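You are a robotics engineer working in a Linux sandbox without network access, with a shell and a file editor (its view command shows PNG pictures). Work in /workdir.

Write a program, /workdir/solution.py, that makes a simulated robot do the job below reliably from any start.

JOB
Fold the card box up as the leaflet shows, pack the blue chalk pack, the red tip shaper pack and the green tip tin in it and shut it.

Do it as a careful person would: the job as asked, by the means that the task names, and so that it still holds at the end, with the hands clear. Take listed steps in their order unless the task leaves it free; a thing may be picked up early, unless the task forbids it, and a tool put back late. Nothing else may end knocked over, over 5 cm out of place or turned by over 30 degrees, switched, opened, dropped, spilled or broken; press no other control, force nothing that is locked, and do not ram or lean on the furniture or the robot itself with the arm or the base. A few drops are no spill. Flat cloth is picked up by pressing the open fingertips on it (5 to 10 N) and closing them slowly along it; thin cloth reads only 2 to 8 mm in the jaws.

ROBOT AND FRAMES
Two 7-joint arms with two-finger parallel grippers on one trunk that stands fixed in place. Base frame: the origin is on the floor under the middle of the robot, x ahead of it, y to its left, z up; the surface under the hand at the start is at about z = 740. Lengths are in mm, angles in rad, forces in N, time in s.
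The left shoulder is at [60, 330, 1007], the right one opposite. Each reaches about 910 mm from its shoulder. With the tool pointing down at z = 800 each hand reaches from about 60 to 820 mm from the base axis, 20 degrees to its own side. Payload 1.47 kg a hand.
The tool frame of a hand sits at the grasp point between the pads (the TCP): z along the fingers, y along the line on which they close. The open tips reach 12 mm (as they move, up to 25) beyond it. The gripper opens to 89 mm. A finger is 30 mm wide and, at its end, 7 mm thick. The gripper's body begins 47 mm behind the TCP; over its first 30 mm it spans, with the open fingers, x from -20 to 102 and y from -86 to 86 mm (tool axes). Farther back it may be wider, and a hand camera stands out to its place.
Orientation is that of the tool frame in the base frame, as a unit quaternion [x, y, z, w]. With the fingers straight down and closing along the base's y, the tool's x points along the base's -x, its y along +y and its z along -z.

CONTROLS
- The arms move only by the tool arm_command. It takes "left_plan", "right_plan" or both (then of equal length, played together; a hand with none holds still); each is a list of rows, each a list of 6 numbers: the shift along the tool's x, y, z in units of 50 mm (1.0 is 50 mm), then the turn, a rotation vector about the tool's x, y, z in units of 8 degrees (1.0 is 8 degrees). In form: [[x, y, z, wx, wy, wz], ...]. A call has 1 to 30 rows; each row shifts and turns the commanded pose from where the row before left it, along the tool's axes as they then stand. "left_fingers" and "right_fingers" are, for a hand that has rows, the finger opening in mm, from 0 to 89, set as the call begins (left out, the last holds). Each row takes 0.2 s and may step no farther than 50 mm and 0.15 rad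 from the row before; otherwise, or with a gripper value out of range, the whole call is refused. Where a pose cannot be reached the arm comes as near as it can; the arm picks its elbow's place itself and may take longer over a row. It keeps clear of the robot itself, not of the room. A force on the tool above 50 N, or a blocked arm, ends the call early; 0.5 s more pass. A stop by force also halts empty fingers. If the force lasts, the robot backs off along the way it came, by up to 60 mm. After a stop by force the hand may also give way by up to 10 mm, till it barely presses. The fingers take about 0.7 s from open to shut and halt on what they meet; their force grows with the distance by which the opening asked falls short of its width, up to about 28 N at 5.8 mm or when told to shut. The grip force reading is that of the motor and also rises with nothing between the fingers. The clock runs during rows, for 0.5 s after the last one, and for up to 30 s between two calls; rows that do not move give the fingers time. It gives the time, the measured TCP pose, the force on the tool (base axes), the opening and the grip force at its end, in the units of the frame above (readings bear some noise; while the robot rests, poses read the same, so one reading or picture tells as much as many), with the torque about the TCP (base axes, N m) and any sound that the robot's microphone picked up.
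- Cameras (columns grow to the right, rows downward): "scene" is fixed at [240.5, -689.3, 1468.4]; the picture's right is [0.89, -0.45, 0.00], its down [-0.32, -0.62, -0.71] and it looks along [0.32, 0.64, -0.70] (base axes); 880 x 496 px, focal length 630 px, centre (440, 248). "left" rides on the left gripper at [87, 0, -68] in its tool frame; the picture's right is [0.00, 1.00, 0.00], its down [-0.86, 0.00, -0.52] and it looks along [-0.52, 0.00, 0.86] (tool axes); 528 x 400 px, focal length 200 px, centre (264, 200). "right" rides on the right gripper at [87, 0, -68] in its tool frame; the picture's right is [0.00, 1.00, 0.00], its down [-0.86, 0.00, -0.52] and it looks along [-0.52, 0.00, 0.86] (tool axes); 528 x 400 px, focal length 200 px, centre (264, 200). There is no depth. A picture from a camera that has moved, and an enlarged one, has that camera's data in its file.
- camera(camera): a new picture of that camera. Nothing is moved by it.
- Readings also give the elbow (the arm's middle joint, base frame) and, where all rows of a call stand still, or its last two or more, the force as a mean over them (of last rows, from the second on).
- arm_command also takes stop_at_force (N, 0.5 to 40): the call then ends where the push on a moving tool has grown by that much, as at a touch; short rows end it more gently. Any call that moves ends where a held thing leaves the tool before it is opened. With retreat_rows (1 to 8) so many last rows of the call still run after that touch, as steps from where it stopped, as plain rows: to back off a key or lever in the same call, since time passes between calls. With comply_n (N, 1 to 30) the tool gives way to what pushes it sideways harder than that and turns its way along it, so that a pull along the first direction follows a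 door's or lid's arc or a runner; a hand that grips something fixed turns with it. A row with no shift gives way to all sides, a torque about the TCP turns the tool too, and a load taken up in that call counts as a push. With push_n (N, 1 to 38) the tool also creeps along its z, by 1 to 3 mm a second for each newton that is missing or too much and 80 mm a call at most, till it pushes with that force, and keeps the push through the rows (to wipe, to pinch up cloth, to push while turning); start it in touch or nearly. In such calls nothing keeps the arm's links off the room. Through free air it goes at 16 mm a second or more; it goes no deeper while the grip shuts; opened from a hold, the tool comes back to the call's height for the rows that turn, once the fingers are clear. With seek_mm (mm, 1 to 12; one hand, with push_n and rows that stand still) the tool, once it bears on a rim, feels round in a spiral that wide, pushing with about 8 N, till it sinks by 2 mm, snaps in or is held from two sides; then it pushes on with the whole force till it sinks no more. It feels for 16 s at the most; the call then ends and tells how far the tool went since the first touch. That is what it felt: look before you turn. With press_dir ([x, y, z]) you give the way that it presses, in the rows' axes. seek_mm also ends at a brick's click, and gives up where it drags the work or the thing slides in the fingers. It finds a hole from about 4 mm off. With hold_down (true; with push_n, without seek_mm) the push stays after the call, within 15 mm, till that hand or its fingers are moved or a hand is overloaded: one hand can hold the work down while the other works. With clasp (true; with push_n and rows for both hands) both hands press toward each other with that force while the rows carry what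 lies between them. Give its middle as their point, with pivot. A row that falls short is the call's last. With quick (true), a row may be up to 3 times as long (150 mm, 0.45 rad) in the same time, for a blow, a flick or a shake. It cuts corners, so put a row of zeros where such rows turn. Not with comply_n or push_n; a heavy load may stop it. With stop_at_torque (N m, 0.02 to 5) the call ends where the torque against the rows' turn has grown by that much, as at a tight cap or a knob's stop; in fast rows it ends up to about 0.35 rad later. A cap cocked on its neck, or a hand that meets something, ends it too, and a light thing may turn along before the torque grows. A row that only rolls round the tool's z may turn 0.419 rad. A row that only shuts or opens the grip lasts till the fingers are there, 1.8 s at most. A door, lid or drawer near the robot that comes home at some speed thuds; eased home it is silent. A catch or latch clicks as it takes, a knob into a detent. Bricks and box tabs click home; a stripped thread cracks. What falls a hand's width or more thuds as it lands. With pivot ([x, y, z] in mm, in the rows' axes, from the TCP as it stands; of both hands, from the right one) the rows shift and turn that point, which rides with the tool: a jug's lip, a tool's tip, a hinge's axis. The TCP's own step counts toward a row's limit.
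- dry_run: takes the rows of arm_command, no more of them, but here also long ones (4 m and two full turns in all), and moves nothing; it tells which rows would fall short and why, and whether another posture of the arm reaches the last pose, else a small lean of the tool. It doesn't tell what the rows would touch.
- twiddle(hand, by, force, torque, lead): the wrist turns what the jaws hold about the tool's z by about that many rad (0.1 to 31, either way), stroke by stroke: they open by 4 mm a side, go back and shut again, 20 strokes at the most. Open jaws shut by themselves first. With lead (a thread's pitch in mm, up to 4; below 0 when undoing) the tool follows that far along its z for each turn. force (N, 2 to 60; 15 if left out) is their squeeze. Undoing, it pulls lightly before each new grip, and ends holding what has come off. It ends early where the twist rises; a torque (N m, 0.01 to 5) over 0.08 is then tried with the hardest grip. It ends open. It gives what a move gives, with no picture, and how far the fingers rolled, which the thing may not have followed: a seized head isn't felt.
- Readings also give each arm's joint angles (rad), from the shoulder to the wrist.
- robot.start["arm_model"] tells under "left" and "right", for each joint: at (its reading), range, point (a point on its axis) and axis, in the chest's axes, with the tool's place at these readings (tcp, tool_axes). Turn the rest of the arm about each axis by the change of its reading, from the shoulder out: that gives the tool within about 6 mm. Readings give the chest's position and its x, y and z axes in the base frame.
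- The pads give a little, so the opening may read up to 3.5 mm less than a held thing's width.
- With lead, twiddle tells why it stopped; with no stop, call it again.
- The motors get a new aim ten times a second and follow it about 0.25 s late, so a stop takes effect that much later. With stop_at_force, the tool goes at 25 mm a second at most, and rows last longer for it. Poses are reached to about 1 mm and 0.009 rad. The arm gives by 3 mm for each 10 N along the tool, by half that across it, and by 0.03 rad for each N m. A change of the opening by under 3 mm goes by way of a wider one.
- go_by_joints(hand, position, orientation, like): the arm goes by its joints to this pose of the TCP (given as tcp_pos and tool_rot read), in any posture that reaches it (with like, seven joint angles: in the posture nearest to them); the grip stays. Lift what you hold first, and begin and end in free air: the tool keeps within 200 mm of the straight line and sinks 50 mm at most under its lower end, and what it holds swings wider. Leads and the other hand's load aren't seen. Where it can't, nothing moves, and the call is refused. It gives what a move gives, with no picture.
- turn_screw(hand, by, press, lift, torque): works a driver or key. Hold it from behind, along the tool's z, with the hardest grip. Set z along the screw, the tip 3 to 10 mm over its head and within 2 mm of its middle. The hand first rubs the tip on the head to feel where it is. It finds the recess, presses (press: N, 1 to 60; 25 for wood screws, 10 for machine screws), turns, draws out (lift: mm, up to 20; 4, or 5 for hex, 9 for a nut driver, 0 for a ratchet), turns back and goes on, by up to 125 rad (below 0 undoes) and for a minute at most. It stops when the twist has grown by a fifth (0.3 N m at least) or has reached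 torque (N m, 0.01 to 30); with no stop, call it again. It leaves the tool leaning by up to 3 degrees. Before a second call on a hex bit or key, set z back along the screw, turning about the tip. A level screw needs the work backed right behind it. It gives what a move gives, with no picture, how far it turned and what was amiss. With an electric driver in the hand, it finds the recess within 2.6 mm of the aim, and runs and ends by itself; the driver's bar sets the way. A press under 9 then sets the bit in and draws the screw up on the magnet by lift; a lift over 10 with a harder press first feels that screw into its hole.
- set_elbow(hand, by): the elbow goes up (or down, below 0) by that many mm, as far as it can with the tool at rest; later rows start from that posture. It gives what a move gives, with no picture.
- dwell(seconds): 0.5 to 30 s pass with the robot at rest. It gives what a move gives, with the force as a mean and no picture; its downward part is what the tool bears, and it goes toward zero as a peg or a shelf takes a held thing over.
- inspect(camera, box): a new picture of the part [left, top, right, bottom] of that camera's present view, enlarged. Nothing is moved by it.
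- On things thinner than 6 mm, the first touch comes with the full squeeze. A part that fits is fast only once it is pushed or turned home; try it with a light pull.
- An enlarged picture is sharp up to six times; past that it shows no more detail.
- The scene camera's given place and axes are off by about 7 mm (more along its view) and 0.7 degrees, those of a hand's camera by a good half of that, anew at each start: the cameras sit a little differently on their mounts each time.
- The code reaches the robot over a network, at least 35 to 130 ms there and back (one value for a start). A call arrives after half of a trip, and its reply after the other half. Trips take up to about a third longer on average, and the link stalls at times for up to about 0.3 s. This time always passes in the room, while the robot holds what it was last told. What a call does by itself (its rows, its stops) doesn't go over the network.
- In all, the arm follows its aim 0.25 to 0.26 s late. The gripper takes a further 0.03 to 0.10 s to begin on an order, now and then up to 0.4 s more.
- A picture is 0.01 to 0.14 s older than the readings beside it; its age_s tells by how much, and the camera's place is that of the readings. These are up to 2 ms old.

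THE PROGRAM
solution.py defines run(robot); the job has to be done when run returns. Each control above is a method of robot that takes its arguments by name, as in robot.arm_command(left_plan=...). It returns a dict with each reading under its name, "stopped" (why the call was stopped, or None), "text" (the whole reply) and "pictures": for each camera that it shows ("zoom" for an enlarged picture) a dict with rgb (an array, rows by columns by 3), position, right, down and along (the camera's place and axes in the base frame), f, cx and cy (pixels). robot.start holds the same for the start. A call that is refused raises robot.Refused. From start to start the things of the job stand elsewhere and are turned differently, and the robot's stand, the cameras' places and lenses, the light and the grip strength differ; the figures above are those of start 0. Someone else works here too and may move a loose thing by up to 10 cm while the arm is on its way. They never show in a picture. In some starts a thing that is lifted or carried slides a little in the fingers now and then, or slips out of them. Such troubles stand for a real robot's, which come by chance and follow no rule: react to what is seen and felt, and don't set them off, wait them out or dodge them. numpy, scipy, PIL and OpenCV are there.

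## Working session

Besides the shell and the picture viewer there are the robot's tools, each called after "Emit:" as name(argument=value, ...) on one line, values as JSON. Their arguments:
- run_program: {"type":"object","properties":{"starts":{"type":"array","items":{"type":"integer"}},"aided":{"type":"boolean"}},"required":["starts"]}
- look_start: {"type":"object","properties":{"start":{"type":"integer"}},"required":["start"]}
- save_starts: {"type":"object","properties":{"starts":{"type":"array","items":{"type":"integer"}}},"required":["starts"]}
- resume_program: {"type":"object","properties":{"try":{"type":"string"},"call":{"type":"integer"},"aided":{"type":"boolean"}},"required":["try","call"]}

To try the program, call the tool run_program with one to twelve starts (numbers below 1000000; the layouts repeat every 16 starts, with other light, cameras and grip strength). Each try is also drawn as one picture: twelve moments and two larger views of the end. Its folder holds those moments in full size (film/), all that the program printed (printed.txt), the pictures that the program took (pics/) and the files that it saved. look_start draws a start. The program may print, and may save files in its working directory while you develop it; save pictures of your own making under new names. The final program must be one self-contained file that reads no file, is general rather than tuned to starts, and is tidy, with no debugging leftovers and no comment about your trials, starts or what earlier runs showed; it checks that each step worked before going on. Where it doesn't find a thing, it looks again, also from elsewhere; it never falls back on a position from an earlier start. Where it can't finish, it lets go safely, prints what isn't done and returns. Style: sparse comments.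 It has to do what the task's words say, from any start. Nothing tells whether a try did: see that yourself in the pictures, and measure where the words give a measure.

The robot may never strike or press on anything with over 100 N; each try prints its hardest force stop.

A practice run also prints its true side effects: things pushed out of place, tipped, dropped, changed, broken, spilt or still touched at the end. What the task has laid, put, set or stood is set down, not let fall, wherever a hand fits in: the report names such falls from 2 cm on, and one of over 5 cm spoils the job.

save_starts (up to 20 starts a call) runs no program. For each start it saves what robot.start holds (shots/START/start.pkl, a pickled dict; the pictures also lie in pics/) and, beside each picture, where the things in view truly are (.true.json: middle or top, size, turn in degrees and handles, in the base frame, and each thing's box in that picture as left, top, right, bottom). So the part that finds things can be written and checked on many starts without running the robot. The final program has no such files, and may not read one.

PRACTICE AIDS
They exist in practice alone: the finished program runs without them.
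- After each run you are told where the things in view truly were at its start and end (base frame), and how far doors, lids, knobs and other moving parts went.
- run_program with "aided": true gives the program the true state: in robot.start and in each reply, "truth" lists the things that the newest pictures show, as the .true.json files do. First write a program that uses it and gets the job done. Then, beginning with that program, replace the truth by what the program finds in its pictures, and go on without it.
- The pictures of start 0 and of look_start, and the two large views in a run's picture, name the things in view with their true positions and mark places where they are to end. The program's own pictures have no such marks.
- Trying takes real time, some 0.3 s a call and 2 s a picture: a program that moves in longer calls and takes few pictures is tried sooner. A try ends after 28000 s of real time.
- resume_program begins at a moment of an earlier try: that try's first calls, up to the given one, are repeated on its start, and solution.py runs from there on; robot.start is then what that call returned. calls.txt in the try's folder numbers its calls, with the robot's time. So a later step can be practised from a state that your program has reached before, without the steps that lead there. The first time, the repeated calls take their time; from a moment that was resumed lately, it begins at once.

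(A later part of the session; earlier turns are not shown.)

```bash
cd /workdir; cat src/e_folds.py src/f_job.py
```

```text
def ray(out, deg):
    """The direction of a panel that lay toward `out` and has risen by an angle."""
    return out * cos(deg) + Z * sin(deg)


class Folder(Packer):
    """The moves that hold the box and bend its creases."""

    def hold(self, h, newtons=32):
        """Press the base onto the table; the hand yields a little sideways, or the box would creep."""
        rot, spot = tool(V, vec(0.5 * h, 0.85, 0), 24), vec(20 * h, 38, 9)
        self.reach({h: self.swing(h, at(spot + Z * 70, rot))}, {h: 0})
        self.reach({h: at(spot + Z * 6, rot)})
        self.go({h: at(spot - Z * 6, rot)}, step=3, stop_at_force=3)
        place, rot = self.pose(h)
        self.push({h: [(place, rot)] * 2 + [(place + vec(4.5 * h, -8.5, 0) * newtons / 32, rot)] * 4}, newtons,
                  step=3, hold_down=True)

    def unhold(self, h):
        place, rot = self.pose(h)
        self.go({h: (place + Z * 30, rot)}, step=8)
        self.rise(h, height=100)

    def slide(self, h, shift):
        """Slide the box over the table by its base."""
        self.hold(h, 16)
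        place, rot = self.pose(h)
        shift = self.frame.rot.inv().apply(shift) * (1.12 + 2 / np.linalg.norm(shift))
        self.push({h: (place + shift, rot)}, 16, step=12)
        self.go({h: (self.pose(h)[0] + Z * 16 - 6 * shift / np.linalg.norm(shift), rot)}, step=8)
        self.rise(h, height=100)

    def scoop(self, h, hinge, out, length, camera, top, pause=0):
        """Get a pad under a panel that overhangs the table and swing the panel up."""
        rot = tool(camera, out, 30)

        def on(deg, radius, offset=0):
            return at(hinge + ray(out, deg) * radius + offset, rot, pad(rot, out, 80))

        self.reach({h: self.swing(h, on(0, length + 10, Z * 65))}, {h: 80})
        self.reach({h: [on(0, length + 10, Z * -2), on(0, length + 1, Z * -16)]}, step=15)
        self.go({h: [on(a, length - 4, 1.5 * ray(out, a - 90) - 14 * ray(out, 60)) for a in range(-3, 61, 6)]
                 + [on(a, length - 14, 1.5 * ray(out, a - 90)) for a in np.linspace(68, top, 5)]}, step=8)
        if pause:
            self.wait(pause)
        self.go({h: [on(top * 0.75, length - 8), on(top / 2, length - 3), on(top / 2 - 10, length + 8),
                     on(top / 2, length + 40)]}, step=12)

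    def crease(self, h):
        """Lay a raised side over onto the base and press it there, so that it stays upright."""
        out = U * h
        hinge, rot = vec(86.5 * h, -15, 1.5), tool(V, out, 15)

        def on(deg, radius=30):
            return at(hinge + ray(out, deg) * radius + ray(out, deg - 90) * 7, rot)

        self.go({h: [at(hinge + out * 45 + Z * 65, rot)] * 2}, {h: 0})
        self.go({h: [on(40, 42), on(65), on(90), on(105), on(120), on(135, 28), on(145, 27)]}, step=8)
        for _ in range(2):
            self.push({h: [self.pose(h)] * 30}, 22, ray(out, 250))
        self.go({h: (self.pose(h)[0] + ray(out, 60) * 22, self.pose(h)[1])}, step=6)
        self.go({h: [on(120), on(105), on(90), on(70), at(hinge + out * 22 + Z * 65, rot)]}, step=8)

    def sweep(self, h, end):
        """Bend an ear in, far past square; `end` is -1 at the front and 1 at the back.

        The finger slides toward the crease as the ear passes square. That draws the side outward and
        keeps the ear's tip above the slot in the base.
        """
        def on(deg, z=9):
            normal = vec(h * cos(deg), end * sin(deg), 0)
            gap = 1.5 + max(np.abs(normal) @ (6.5, 15, 0), np.abs(normal) @ (12.5, 10, 0))
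            radius = np.interp(deg, (-70, 25, 108, 152), (32, 49, 19, 32))
            return at(vec(86.5 * h, 63.3 * end, z) + radius * vec(-h * sin(deg), end * cos(deg), 0) + gap * normal,
                      tool(V, U * h, 15 * max(cos(deg), 0)))

        self.reach({h: self.swing(h, on(-70, 65))}, {h: 0})
        self.reach({h: on(-70)})
        self.go({h: [on(a) for a in np.linspace(-55, 70, 10)]}, step=8)
        caught = self.go({h: [on(a) for a in np.linspace(80, 152, 8)]}, step=5, loaded=True, stop_at_force=10)
        if not caught:
            self.wait(6)
        self.go({h: [on(a) for a in np.linspace(80 if caught else 137, 65, 6)] + [on(65, 65)]}, step=12)
        return not caught

    def nudge(self, h, start, end):
        """Push a side with the fingertips, which move between two distances from the box's middle."""
        def on(u, z):
            return at(vec(u * h, -15, z), tool(V))

        self.go({h: [on(start, 65), on(start, 25)]})
        self.go({h: [on(end, 25)] * 2}, step=8)
        self.go({h: [on(start, 25), on(start, 70)]}, step=20)

    def roll(self, h):
        """Push the front wall up and its end over the ears, and come down astride the wall."""
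        def behind(front, over, radius=33, gap=1.5):
            deg = front + over
            slant = np.interp(deg, (90, 162), (35, 8))
            return at(vec(0, -66.5, 1.5) + 43.2 * ray(-V, front) + radius * ray(-V, deg)
                      + (gap + 6.5 * abs(sin(deg + slant))) * ray(-V, deg - 90), tool(U * h, -V, slant))

        def finger(side, v, z, opening, lean=8):
            rot = tool(U * h, -V, lean)
            return at((0, v, z), rot, pad(rot, side, opening))

        front, over = max(self.box["front"], 35), max(self.box["top"] + self.box["inner"], 0)
        if over < 60:
            self.reach({h: self.swing(h, behind(front, over, 72, 6))}, {h: 0})
            self.go({h: [behind(front, over, 48, 16)] + [behind(a, over) for a in np.linspace(front, 90, 5)]}, step=8)
            self.go({h: [behind(90, a) for a in np.linspace(over, 72, 5)]}, step=6, loaded=True)
            for opening in (12, 26, 40):
                self.go({h: finger(V, -35.5, 57, opening)}, {h: opening}, loaded=True)
        else:
            self.reach({h: self.swing(h, finger(-V, -128, 70, 70, 35))}, {h: 70})
            self.go({h: [finger(-V, v, z, 70, 35) for v, z in ((-128, 26), (-92, 24), (-68, 30))]}, step=8)
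            self.go({h: finger(-V, -69, 32, 56, 22)}, {h: 56}, loaded=True)
        self.go({h: finger(-V, -73, 32, 40)}, {h: 40}, step=4, loaded=True)
        self.go({h: finger(-V, -68.5, 12, 36)}, {h: 36}, step=4, loaded=True)
        self.box.update(front=52, top=55, inner=45)

    def squeeze(self, h):
        """Close on the rolled wall, rocking its tabs in over the base, and stroke them down into their slots."""
        def on(v, z, lean, opening):
            return at((0, v, z), tool(U * h, -V, lean), tip(opening))

        for _ in range(4):
            self.go({h: [on(-58, 11, 0, 30), on(-58, 10, -10, 30)]}, {h: 30}, step=4, swivel=0.06, loaded=True)
            self.go({h: [on(-62, 10, -8, 20)] * 4}, {h: 0}, loaded=True)
            self.go({h: [on(-64, 15, 0, 10), on(-64, 18, 1, 10)]}, step=1.5, loaded=True)
            if self.opening(h) < 12:
                break
        doubled = 7 < self.opening(h) < 12
        if doubled:
            self.go({h: on(-64, 4, 0, 10)}, {h: self.opening(h) - 2.5}, step=1.5, loaded=True)
            self.go({h: on(-64, 10, 0, 10)}, loaded=True)
        self.grip(h, 24)
        place = self.pose(h)[0]
        self.go({h: [(place + vec(0, -2, 20), tool(U * h, -V, 8)), (place + vec(0, -15, 55), tool(U * h, -V, 20))]}, step=15)
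        if not doubled:
            self.rise(h, height=150)
            raise Failed("the front wall did not double over")

    def snap(self, h, u=0):
        """Press the rolled wall down till its tabs click into the base."""
        rot = tool(U * h, -V, 15)
        self.reach({h: self.swing(h, at((u, -66, 72), rot), 4)}, {h: 0})
        self.go({h: at((u, -63, 53), rot)})
        for z in range(46, 33, -3):
            if self.go({h: at((u, -63, z), rot)}, loaded=True) or self.force(h)[2] > 22:
                break
        self.go({h: at((u, -66, 80), rot)}, loaded=True)

    def pinch_front(self, h):
        """Hold the box by its front wall."""
        rot, spot = tool(U * h, U * h, 25), vec(55 * h, -63.2, 24)
        self.reach({h: self.swing(h, at(spot - rot.apply(Z) * 70, rot))}, {h: 36})
        self.reach({h: at(spot, rot)})
        self.grip(h, 0)
        if not 6 < self.opening(h) < 14:
            raise Failed("the front wall is not between the fingers")
        self.go({h: at(spot - Z * 3, rot)}, loaded=True)
        return at(spot, rot)

    def unpinch_front(self, h):
        self.aim[h] = self.measured(h)
        self.grip(h, 30)
        place, rot = self.pose(h)
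        self.go({h: (place - rot.apply(Z) * 60, rot)})

    def steer(self, h, v):
        """Slide the box by its front wall till it stands square at a distance from the robot."""
        goal = Frame((np.clip(self.box["u"], -20, 20), v, 0)).out(self.pinch_front(h))
        self.go({h: [self.frame.into(goal)] * 2}, step=10, swivel=0.05, loaded=True)
        self.unpinch_front(h)

    def lift_lid(self, h):
        """Tip the box with the other hand, reach under the lid and swing it up with the back wall."""
        held, rot, edge = self.pinch_front(-h), tool(-U * h, U * h, 55), vec(0, -68, 0)

        def tipped(*angles):
            return [Frame(edge, turn(U, a)).out((held[0] - edge, held[1])) for a in angles]

        def on(u, v, z):
            return at((u * h, v, z), rot)

        self.reach({h: self.swing(h, on(150, 175, 90))}, {h: 0})
        self.go({-h: tipped(5, 10, 15)}, step=5, loaded=True)
        self.go({h: [on(150, 175, 22), on(88, 175, 22)]}, step=20)
        self.go({h: [on(88, 175, 32), on(85, 170, 45), on(80, 163, 58)], -h: tipped(10, 5, 0)}, step=6, loaded=True)
        for way in (((150, 75), (130, 92)), ((105, 104), (80, 110)), ((58, 111), (36, 106))):
            self.go({h: [on(72, v, z) for v, z in way]}, step=8)
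        self.wait(6)
        self.go({h: [on(72, v, z) for v, z in ((60, 112), (90, 112), (130, 108), (170, 98))]}, step=15)
        self.go({h: on(160, 170, 130)})
        self.unpinch_front(-h)

    def lid_frame(self):
        """At the lid's hinge, with z along the lid."""
        back = self.box["back"]
        return Frame(vec(0, 66.5, 1.5) + 43.2 * ray(V, back), turn(U, back + self.box["lid"] - 88))

    def pinch_lid(self, h):
        """Hold the raised lid by its upper corner."""
        def on(u, z):
            return self.lid_frame().out(at((u * h, 0, z), tool(U * h, U * h, 35)))

        self.reach({h: self.swing(h, on(150, 150))}, {h: 80})
        self.reach({h: [on(80, 146), on(46, 100)]})
        self.grip(h, 0)
        if not 1.5 < self.opening(h) < 12:
            raise Failed("the lid is not between the fingers")

    def leave_lid(self, h, opening, *shifts):
        place, rot = self.pose(h)
        way = [(place + self.lid_frame().rot.apply((u * h, v, z)), rot) for u, v, z in shifts]
        self.go({h: way[:1] * 4}, {h: opening})
        self.go({h: way[1:]})

    def curl(self, h):
        """Bend a wing right over onto the lid and squeeze its crease."""
        def on(u, depth, opening=0):
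            return self.lid_frame().out(at(((82 + u) * h, -depth, 84), tool(U * h, U * h, 50), tip(opening) - U * 15))

        self.reach({h: self.swing(h, on(90, -25))}, {h: 0})
        self.reach({h: on(20, -25)})
        self.go({h: [on(20, 20), on(16, 27)]}, step=7)
        self.go({h: [on(0, 28), on(-20, 26), on(-24, 15)]}, step=6, loaded=True)
        self.wait(2)
        self.go({h: [on(-20, 26), on(0, 28), on(42, 28)]}, step=15, loaded=True)
        self.go({h: [on(42, 0, 44)] * 2}, {h: 44})
        self.go({h: on(0, 0, 44)}, step=6)
        self.go({h: on(-30, 0, 44)}, step=6, loaded=True)
        self.go({h: [on(-30, 1.5, 6)] * 5}, {h: 0}, loaded=True)
        self.wait(7)

    def bend_flap(self, h):
        """Bend the flap only just past square: its spring is what keeps the lid shut."""
        def on(u, up, depth):
            return self.lid_frame().out(at((u * h, -depth, 123 + up), tool(U * h, U * h, 40), tip() + U * 15))

        self.reach({h: self.swing(h, on(100, 20, -25))}, {h: 0})
        self.reach({h: on(30, 20, -25)})
        self.go({h: [on(30, 20, 20), on(30, 16, 27), on(30, -11, 28)]}, step=7)
        self.wait(5)
        self.go({h: [on(30, 0, 30), on(30, 30, 28), on(140, 40, 28)]})

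    def tuck(self, h):
        """Swing the lid down with one hand, while the other holds the box back and steers the flap in."""
        def front(v, z, lean, opening, u=44):
            return at((u * h, v, z), tool(-V, -V, lean), tip(opening) - U * 14)

        def back(v, z, roll=36, u=56):
            return at((u * h, v, z), turn(U, -roll) * tool(-U * h, U * h, 55), tip(72) + vec(-13, 36 * h, 0))

        self.reach({-h: self.swing(-h, front(-85, 90, 25, 60)), h: self.swing(h, back(232, 55, 18, 160))}, {-h: 60, h: 72})
        self.go({-h: [front(-85, 38, 25, 60), front(-69, 38, 25, 60)], h: [back(232, 46, 18, 160), back(232, 46, 18)]}, step=20)
        self.go({h: [back(190, 52), back(133, 56)]}, step=8)
        self.go({h: back(95, 55)}, step=8)
        self.go({h: [back(78, 47), back(69, 33)]}, step=5, loaded=True)
        self.go({-h: [front(-95, 42, 25, 30), front(-100, 66, 0, 30), front(-86, 66, -12, 30)]}, {-h: 30})
        self.go({-h: [front(-72, 62, -12, 30), front(-62, 56, -6, 30), front(-49, 52, 5, 30)]}, step=4, loaded=True)
        self.go({h: [back(68.5, 33, 26), back(68.5, 33, 15)]}, swivel=0.04, loaded=True)
        self.go({-h: front(-85, 56, 5, 30)})
        self.go({h: back(68.5, 33, 10)}, swivel=0.04, loaded=True)
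        place, rot = self.pose(h)
        self.go({h: [(place + vec(0, 5, 25), rot), (place + vec(100 * h, 0, 60), rot)], -h: front(-85, 110, 5, 30)})


DRAG_SPOTS = [vec(u * h, v, 3) for u, v in ((108, -88), (108, 86), (99, 184)) for h in HAND]


class Job(Folder):
    """The steps of the leaflet, each checked in pictures and tried again if need be."""

    def until(self, done, work, tries=3, **expected):
        expected = {name.replace("_", " "): angle for name, angle in expected.items()}
        trouble = "it did not stay as it should"
        for _ in range(tries):
            if done():
                return
            try:
                work()
            except Failed as error:
                trouble = error
                self.withdraw()
            self.look(expected)
        if not done():
            raise Failed(trouble)

    def withdraw(self):
        """Let go of whatever the hands have and take them up."""
        for h in sorted(HAND, key=lambda h: -self.pose(h)[0][2]):
            self.aim[h] = self.measured(h)
            if self.opening(h) > 1.5:
                self.grip(h, min(self.opening(h) + 25, 88))
            place, rot = self.pose(h)
            self.go({h: (place - rot.apply(Z) * 50, rot)}, step=15)
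            self.rise(h, height=200)

    def course(self, middle):
        """The blank's states on its way to the table's edge, where its front overhangs."""
        start, roll = Frame.flat(self.box).out((MIDDLE, tool(V)))[0], -wrap(self.box["yaw"])
        shift = vec(middle, self.edge + 27, 0) + MIDDLE - start
        states = []
        for k in np.linspace(0, 1, int(np.linalg.norm(shift) / 12 + abs(roll) / 5) + 2):
            u, v, _ = start + shift * k - turn(Z, roll * (k - 1)).apply(MIDDLE)
            states.append(dict(self.box, u=u, v=v, yaw=roll * (k - 1)))
        return states

    def workspace(self, middle):
        """The part of the table that the blank and the hands will pass over."""
        strip = prism(mirrored([(170, 0), (170, 420)]), 0, 0) + vec(middle, self.edge, 0)
        return self.covered([strip] + [solid for state in self.course(middle) for solid in box_solids(state)], 14)

    def drag(self, middle):
        """Pull the blank along its course, as far as two fingertips on it can go."""
        def ways(spots):
            way = {RIGHT: [], LEFT: []}
            for state in self.course(middle):
                poses = [at(Frame.flat(state).out((spot, tool(V)))[0], tool(V)) for spot in spots]
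                if poses[0][0][0] - poses[1][0][0] < 150 or not all(
                        self.table[self.cell(pose[0])] > 16 and self.reaches(h, pose) for h, pose in zip(HAND, poses)):
                    break
                for h, pose in zip(HAND, poses):
                    way[h].append(pose)
            return way

        self.frame = Frame()
        way = max((ways((a, b)) for a in DRAG_SPOTS for b in DRAG_SPOTS),
                  key=lambda way: len(way[LEFT]) - sum(np.linalg.norm(way[h][0][0] - (120 * h, 470, 0))
                                                       for h in HAND if way[h]) / 1000)
        if len(way[LEFT]) < 2:
            raise Failed("the blank is out of reach")
        self.reach({h: self.swing(h, (way[h][0][0] + Z * 110, tool(V))) for h in HAND}, {RIGHT: 0, LEFT: 0})
        self.reach({h: (way[h][0][0] + Z * 4, tool(V)) for h in HAND})
        self.push({h: [self.pose(h)] * 10 for h in HAND}, 14)
        for h in HAND:
            places = [vec(*place[:2], self.pose(h)[0][2]) for place, _ in way[h]]
            last = places[-1] - places[-2]
            way[h] = [(place, tool(V)) for place in places[1:] + [places[-1] + 6 * last / np.linalg.norm(last)]]
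        self.push(way, 14, step=11)
        self.rise(RIGHT, LEFT, height=110)

    def lay_out(self):
        def trouble(middle):
            zone = self.workspace(middle)
            in_the_way = sum((self.footprint(name) & zone).any() for name in THINGS)
            return in_the_way + abs(middle) / 100 + (zone & (self.room < 4)).sum() / 50

        def work():
            if not self.clear(self.workspace(middle)):
                self.drag(middle)

        middle = min(range(-40, 41, 20), key=trouble)
        self.until(lambda: abs(self.box["u"] - middle) < 15 and abs(self.box["v"] - self.edge - 27) < 7
                   and abs(wrap(self.box["yaw"])) < 3.5, work, 12)

    def place(self, v, tolerance):
        """Slide the box to a distance from the robot."""
        self.until(lambda: abs(self.box["v"] - v) < tolerance, lambda: self.slide(LEFT, V * (v - self.box["v"])), 4)

    def square(self, nearest, farthest):
        """Bring the half-built box to face the robot, within a range of distances."""
        self.until(lambda: nearest < self.box["v"] < farthest and abs(self.box["u"]) < 40 and abs(wrap(self.box["yaw"])) < 4,
                   lambda: self.steer(RIGHT, (nearest + farthest) / 2), 4)

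    def raise_sides(self):
        def work():
            self.hold(-h)
            if self.box[side] < 40:
                rim = self.frame.into((vec(self.box["u"] + 130 * h, self.edge, 0), tool(V)))[0][1]
                self.scoop(h, vec(86.5 * h, rim - 22, 1.5), U * h, 43.2, V, 120)
            self.crease(h)
            self.home(h)
            self.unhold(-h)

        for h, name in HAND.items():
            side = name + " side"
            self.until(lambda: self.box[side] > 72, work, **{side: 83, name + " front ear": -45, name + " back ear": -45})

    def fold_front_ears(self):
        def work():
            self.hold(-h)
            if self.sweep(h, -1):
                self.nudge(h, 120, 98.5)
            else:
                self.nudge(h, 58, 82)
            self.home(h)
            self.unhold(-h)

        for h, name in HAND.items():
            ear = name + " front ear"
            self.until(lambda: self.box[ear] > 65, work, **{ear: 86, name + " side": 92})

    def raise_front(self):
        def work():
            self.hold(LEFT)
            self.scoop(RIGHT, vec(0, -66.5, 1.5), -V, 89.5, U, 88, 3)
            self.home(RIGHT)
            self.unhold(LEFT)

        self.place(self.edge + 122, 9)
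        self.until(lambda: self.box["front"] > 28, work, front=43)

    def lock_front(self):
        def work():
            self.hold(LEFT)
            self.roll(RIGHT)
            self.squeeze(RIGHT)
            for u in (0, 45, -45):
                self.snap(RIGHT, u)
                if self.clicks > 1:
                    break
            self.home(RIGHT)
            self.unhold(LEFT)

        self.clicks = 0
        self.place(max(self.edge + 88, 460), 12)
        self.until(lambda: self.box["front"] > 80, work, front=89, top=84, inner=95)
        self.box.update(top=84, inner=95)

    def fold_back_ears(self):
        def work():
            self.pinch_front(-h)
            self.sweep(h, 1)
            self.home(h)
            self.unpinch_front(-h)

        for h, name in HAND.items():
            ear = name + " back ear"
            self.until(lambda: self.box[ear] > 65, work, **{ear: 88})

    def raise_back(self):
        self.until(lambda: self.box["back"] + self.box["lid"] > 50, lambda: self.lift_lid(LEFT), back=46, lid=19)

    def fold_lid_edges(self):
        def work():
            self.square(432, 466)
            self.pinch_lid(-h)
            self.curl(h)
            self.leave_lid(-h, 70, (0, 0, 0), (34, 0, 46), (110, 0, 50))
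            if h == LEFT and self.box["flap"] < 38:
                self.bend_flap(-h)
            self.leave_lid(h, 85, (0, -6, 0), (90, -6, 30))

        h = RIGHT
        self.until(lambda: self.box["right wing"] > 88, work, right_wing=102)
        h = LEFT
        self.until(lambda: self.box["left wing"] > 88 and self.box["flap"] >= 38, work, left_wing=102, flap=59)

    def settle(self):
        """Have the box stand square and wholly on the table."""
        nearest = max(self.edge + 70, 432)
        self.square(nearest, max(nearest + 20, 480))

    def fill(self):
        self.settle()
        self.pack()

    def shut(self):
        def work():
            self.settle()
            self.tuck(LEFT)

        self.until(lambda: self.box["back"] + self.box["lid"] > 173, work, 4, back=88, lid=92, flap=86)


STEPS = [("find the blank and the things", Job.survey), ("lay the blank out", Job.lay_out),
         ("raise the sides", Job.raise_sides), ("fold the front ears in", Job.fold_front_ears),
         ("raise the front wall", Job.raise_front), ("lock the front wall", Job.lock_front),
         ("fold the back ears in", Job.fold_back_ears), ("raise the back wall", Job.raise_back),
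         ("fold the lid's wings and flap", Job.fold_lid_edges), ("pack the things", Job.fill), ("shut the lid", Job.shut)]


def run(robot):
    job = Job(robot)
    for k, (what, step) in enumerate(STEPS):
        try:
            step(job)
        except (Failed, robot.Refused) as error:
            job.withdraw()
            print(f"Could not {what}: {error}. Not done: {'; '.join(what for what, _ in STEPS[k:])}.")
            return
    print("The box is folded, packed and shut.")
```

```bash
cd /workdir; cat dev/map.py dev/off.py dev/spy.py dev/ed.py; ls runs | tail -20
```

```text
# map.py run ck... : plan of table, room, things and box
import sys,pickle,glob
exec(''.join(open(f).read() for f in sorted(glob.glob('/workdir/src/[ab]_*.py'))))
ims=[]
for f in sys.argv[1:]:
    k,n,st=pickle.load(open(f,'rb'));im=np.zeros((260,350,3),np.uint8);im[st['table']>0]=(60,110,70);im[st['room']<1]=(200,200,200)
    im=cv2.resize(im,None,fx=2,fy=2,interpolation=0)
    P=lambda s:cv2.convexHull(((s[:,:2]+(700,0))/2).astype(np.int32))
    for s in box_solids(st['box']): cv2.polylines(im,[P(s)],True,(90,170,220))
    for (nm,t),c in zip(st['things'].items(),((0,0,255),(255,80,0),(0,255,0))): cv2.fillConvexPoly(im,P(thing_solids(t)[0]),c)
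    ims.append(im[::-1][:400,130:660])
cv2.imwrite('/workdir/view/t.png',np.hstack(ims))
import pickle,json,glob,time,sys
exec(''.join(open(f).read() for f in sorted(glob.glob('/workdir/src/[ab]_*.py'))))
np.set_printoptions(precision=1,suppress=True,linewidth=200)
def mkviews(raws):
    out=[]
    for name,pic,fix,cast,hand in raws:
        v=View(name,pic,fix,cast,hand and ((hand[0][0],Rot.from_quat(hand[0][1])),hand[1]));v.rgb=pic['rgb'];out.append(v)
    return out
def draw(view,solids,k=2,col=(255,0,255),im=None):
    if im is None: im=cv2.resize(view.rgb,None,fx=k,fy=k,interpolation=cv2.INTER_CUBIC)
    for s in solids:
        q=(view.project(s)+.5)*k-.5;n=len(q)//2
        cv2.polylines(im,[(q[n:]*16).astype(np.int32)],True,col,1,cv2.LINE_AA,4)
    return im
def crop(view,im,pts,k,size):
    c=view.project(pts).mean(0)*k;x,y=int(c[0]-size/2),int(c[1]-size/2)
    p=np.pad(im,((size,size),(size,size),(0,0)));x=int(np.clip(x,-size,im.shape[1]));y=int(np.clip(y,-size,im.shape[0]))
    return p[y+size:y+2*size,x+size:x+2*size]
def sheet(ims,n,out):
    ims=ims+[ims[0]*0]*(-len(ims)%n)
    cv2.imwrite(out,np.vstack([np.hstack(ims[i:i+n]) for i in range(0,len(ims),n)])[...,::-1])


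# ---- dev only ----
import pickle, sys, time, traceback, base64, zlib
TRUE = {'front wall': 'front', 'wall top': 'top', 'inner wall': 'inner', 'back wall': 'back', 'lid flap': 'flap',
        'left lid wing': 'left wing', 'right lid wing': 'right wing'}
ABBR = {'left side': 'LS', 'right side': 'RS', 'left front ear': 'LFE', 'right front ear': 'RFE', 'left back ear': 'LBE', 'right back ear': 'RBE',
        'front': 'FW', 'top': 'WT', 'inner': 'IW', 'back': 'BW', 'lid': 'LID', 'left wing': 'LW', 'right wing': 'RW', 'flap': 'FL'}
LOG = open('log.txt', 'w')
def say(*a): print(*a, file=LOG, flush=True)
class Spy:
    def __init__(s, robot, n=0):
        s.rb, s.start, s.Refused, s.n, s.T, s.job, s.last, s.pics, s.t = robot, robot.start, robot.Refused, n, {}, None, {}, [], 0
        s.take(robot.start)
    def take(s, r):
        for t in r.get('truth') or []: s.T[t['name']] = t
    def true(s):
        if 'card box' not in s.T: return None
        b = s.T['card box']; st = dict(FLAT, u=-b['centre'][1], v=b['centre'][0], yaw=wrap(b['yaw'] + 90), tilt=b['tilt'])
        for k, t in s.T.items():
            if k.startswith('card box ') and 'now' in t: st[TRUE.get(k[9:], k[9:])] = t['now']
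        return st
    def __getattr__(s, name):
        def call(**kw):
            s.n += 1
            try: r = getattr(s.rb, name)(**kw)
            except s.Refused as e:
                say(s.n, 'REFUSED', name, str(e)[:200]); raise
            s.take(r); j = s.job
            if name == 'camera':
                s.pics.append(r['pictures'][kw['camera']]); return r
            f = sys._getframe(1); who = []
            while f and len(who) < 2:
                if f.f_code.co_name not in ('go', 'reach', 'push', 'wait', 'until', 'work', '<lambda>', 'call'): who.append(f'{f.f_code.co_name}')
                f = f.f_back
            j.reading = r; s.t = r['time_s']; o = f"{s.n} {r['time_s']:.0f}s {'<'.join(who)}:"
            fm = lambda x: ','.join(f'{a:.0f}' for a in x)
            for h in HAND:
                if HAND[h] + '_plan' in kw or kw.get('hand') == HAND[h]:
                    o += f" {HAND[h][0].upper()}({fm(j.pose(h)[0])}) F({fm(j.force(h))}) w{j.opening(h):.0f}"
            if r['stopped']: o += ' STOP ' + r['stopped'][11:].replace('the force on the tool ', '')[:50]
            if r['stopped'] and 'changed' not in r['stopped']: o += ' J' + str([np.round(r[x + '_joint angles'], 1).tolist() for x in HAND.values()])
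            for l in r['text'].split('\n'):
                if any(k in l for k in ('heard', 'short')): o += ' [' + l[:170] + ']'
            st = s.true()
            if st:
                o += ' |'
                for k, a in ABBR.items():
                    if abs(st[k] - s.last.get(k, 0)) > 1.5: o += f' {a}={st[k]:.0f}'; s.last[k] = st[k]
                if j.box:
                    d = Frame.flat(j.box).rot.inv().apply((st['u'] - j.box['u'], st['v'] - j.box['v'], 0))
                    o += f" b({d[0]:.0f},{d[1]:.0f},{wrap(st['yaw'] - j.box['yaw']):.0f}{',t%d' % st['tilt'] if st['tilt'] else ''})"
            say(o)
            return r
        return call
KEEP = ('fix', 'cast', 'box', 'edge', 'grid', 'table', 'room', 'things')
def checkpoint(job, k):
    st = {a: getattr(job, a) for a in KEEP}
    for a in ('table', 'room'):
        if st[a] is not None: st[a] = np.minimum(st[a], 250).astype(np.uint8)
    st['grid'] = None; st['time'] = job.robot.t
    pickle.dump((k, job.robot.n, st), open(f'ck_{k:02d}_{job.robot.n}.pkl', 'wb'))
_seen = Room.seen
def seen(self, name, picture):
    view = _seen(self, name, picture)
    hand = next(((self.measured(h), self.opening(h)) for h in HAND if HAND[h] == name), None)
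    view.raw = (name, {k: picture[k] for k in ('rgb', 'position', 'right', 'down', 'along', 'f', 'cx', 'cy')}, self.fix[name], self.cast.get(name),
                hand and ((hand[0][0], hand[0][1].as_quat()), hand[1]))
    return view
Room.seen = seen
_measure = measure
def measure(views, before, expected):
    t0 = time.process_time(); got, share = _measure(views, before, expected); st = SPY.true()
    pickle.dump(([v.raw for v in views], before, expected, st, got, SPY.job.things), open(f'look_{SPY.n:04d}.pkl', 'wb'))
    o = f"LOOK {SPY.n} {share:.2f} ({got['u']:.0f},{got['v']:.0f},{got['yaw']:.0f})"
    if st: o += f" err({got['u'] - st['u']:.1f},{got['v'] - st['v']:.1f},{wrap(got['yaw'] - st['yaw']):.1f})"
    for k, a in ABBR.items():
        if k in expected or (st and abs(st[k] - got[k]) > 6): o += f" {a}={got[k]:.0f}" + (f"/{st[k]:.0f}" if st else '')
    say(o, f'{time.process_time() - t0:.1f}s')
    if CHEAT and st:
        got, share = {k: st[k] for k in got}, 1
    return got, share
_spot = Room.spot
def spot(self, name, views, near=None):
    got = _spot(self, name, views, near); t = SPY.T.get(name)
    pickle.dump(([v.raw for v in views], name, t, got), open(f'thing_{SPY.n:04d}_{name[:3]}.pkl', 'wb')) if SAVE else None
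    o = f"THING {SPY.n} {name[:4]} n={len(views)} " + (f"({got['u']:.0f},{got['v']:.0f},{got['yaw']:.0f}) {got['size'] if got['size'] != THINGS[name] else ''}" if got else 'none')
    if got and t: o += f" err({got['u'] + t['centre'][1]:.1f},{got['v'] - t['centre'][0]:.1f},{wrap(got['yaw'] - t['yaw'] - 90, 180) * (name != TIN):.0f})"
    say(o)
    return got
Room.spot = spot
def run(robot):
    global SPY
    SPY = Spy(robot, 0); t0 = time.time(); k0, st = 0, None
    if 'left_tcp_pos' not in robot.start: SPY.start = robot.dwell(seconds=0.5); SPY.n += 1; SPY.take(SPY.start)
    if STATE:
        cks = [pickle.loads(c) for c in pickle.loads(zlib.decompress(base64.b64decode(STATE)))]; t = SPY.true()
        def far(c):
            if t is None: return abs(c[2].get('time', 0) - SPY.start['time_s'])
            return np.hypot(c[2]['box']['u'] - t['u'], c[2]['box']['v'] - t['v']) + sum(abs(c[2]['box'][a] - t[a]) for a in ('front', 'back', 'left side')) + abs(c[2].get('time', 0) - SPY.start['time_s']) / 10
        k0, n, st = min(cks, key=far); SPY.n += n; st.pop('time', 0); print('ck', k0, n)
    job = SPY.job = Job(SPY)
    if st:
        for a, x in st.items(): setattr(job, a, x)
        job.grid = plan_view([], None, 0)[1]; job.table, job.room = job.table.astype(np.float32), job.room.astype(np.float32)
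        job.frame = Frame.flat(job.box)
    _look = job.look
    def look(*a, **kw):
        r = _look(*a, **kw); checkpoint(job, k); return r
    job.look = look
    for k, (what, step) in enumerate(STEPS):
        if k < k0: continue
        if k > LAST: break
        say('STEP', k, what); checkpoint(job, k)
        try:
            step(job)
            if k == 0:
                t = SPY.true()
                say('SURVEY edge', job.edge, [round(float(job.box[a] - (t[a] if t else 0)), 1) for a in ('u', 'v', 'yaw')])
        except (Failed, robot.Refused) as error:
            print('FAILED', k, what, error, 'call', SPY.n); job.withdraw(); break
        except Exception:
            print('CRASH', k, traceback.format_exc()[-700:]); break
    print(f'end step {k} calls {SPY.n} t {SPY.t:.0f}s real {time.time() - t0:.0f}s')
def sub(f,a,b):
    f='/workdir/src/'+{'a':'a_arms','b':'b_sight','c':'c_room','d':'d_things','e':'e_folds','f':'f_job'}[f]+'.py'
    s=open(f).read(); assert s.count(a)==1,(f,a,s.count(a)); open(f,'w').write(s.replace(a,b))
045_start2
046_start12
046_start2
046_start3
046_start4
046_start5
046_start8
048_start18
048_start19
048_start20
048_start21
048_start24
048_start28
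049_start16
049_start17
049_start25
049_start27
049_start29
049_start30
049_start31
```

```bash
cd /workdir; for r in 048_start18 048_start19 048_start20 048_start21 048_start24 048_start28 049_start16 049_start17 049_start25 049_start27 049_start29 049_start30 049_start31; do ls runs/$r | grep ck_01 | sort -t_ -k3 -n | head -1; done; python3 dev/map.py $(for r in 049_start16 049_start25 049_start17; do echo runs/$r/$(ls runs/$r | grep ck_01 | sort -t_ -k3 -n | head -1); done); ls runs/049_start16; ls shots
```

```text
ck_01_13.pkl
ck_01_13.pkl
ck_01_15.pkl
ck_01_13.pkl
ck_01_14.pkl
ck_01_13.pkl
ck_01_14.pkl
ck_01_13.pkl
ck_01_13.pkl
ck_01_13.pkl
ck_01_13.pkl
ck_01_13.pkl
ck_01_13.pkl
calls.txt
ck_00_0.pkl
ck_01_102.pkl
ck_01_114.pkl
ck_01_126.pkl
ck_01_14.pkl
ck_01_68.pkl
ck_01_91.pkl
ck_02_126.pkl
ck_02_150.pkl
ck_02_173.pkl
ck_03_173.pkl
ck_03_196.pkl
ck_03_217.pkl
ck_04_217.pkl
ck_04_229.pkl
ck_04_247.pkl
ck_05_247.pkl
ck_05_282.pkl
ck_06_282.pkl
ck_06_301.pkl
ck_06_319.pkl
ck_07_319.pkl
ck_07_341.pkl
ck_08_341.pkl
ck_08_364.pkl
ck_08_393.pkl
ck_09_393.pkl
film
film.png
log.txt
look_0068.pkl
look_0091.pkl
look_0102.pkl
look_0114.pkl
look_0126.pkl
look_0150.pkl
look_0173.pkl
look_0196.pkl
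look_0217.pkl
look_0229.pkl
look_0247.pkl
look_0282.pkl
look_0301.pkl
look_0319.pkl
look_0341.pkl
look_0364.pkl
look_0393.pkl
pics
printed.txt
solution.py
thing_0014_blu.pkl
thing_0014_gre.pkl
thing_0014_red.pkl
thing_0020_red.pkl
thing_0031_red.pkl
thing_0037_red.pkl
thing_0042_red.pkl
thing_0048_red.pkl
thing_0053_red.pkl
thing_0058_red.pkl
thing_0074_blu.pkl
thing_0086_blu.pkl
thing_0399_red.pkl
thing_0405_red.pkl
thing_0409_red.pkl
thing_0415_red.pkl
thing_0420_red.pkl
thing_0426_red.pkl
0
1
10
11
12
13
14
15
16
17
18
19
2
20
21
22
23
24
25
26
27
28
29
3
30
31
32
33
34
35
4
5
6
7
8
9
```

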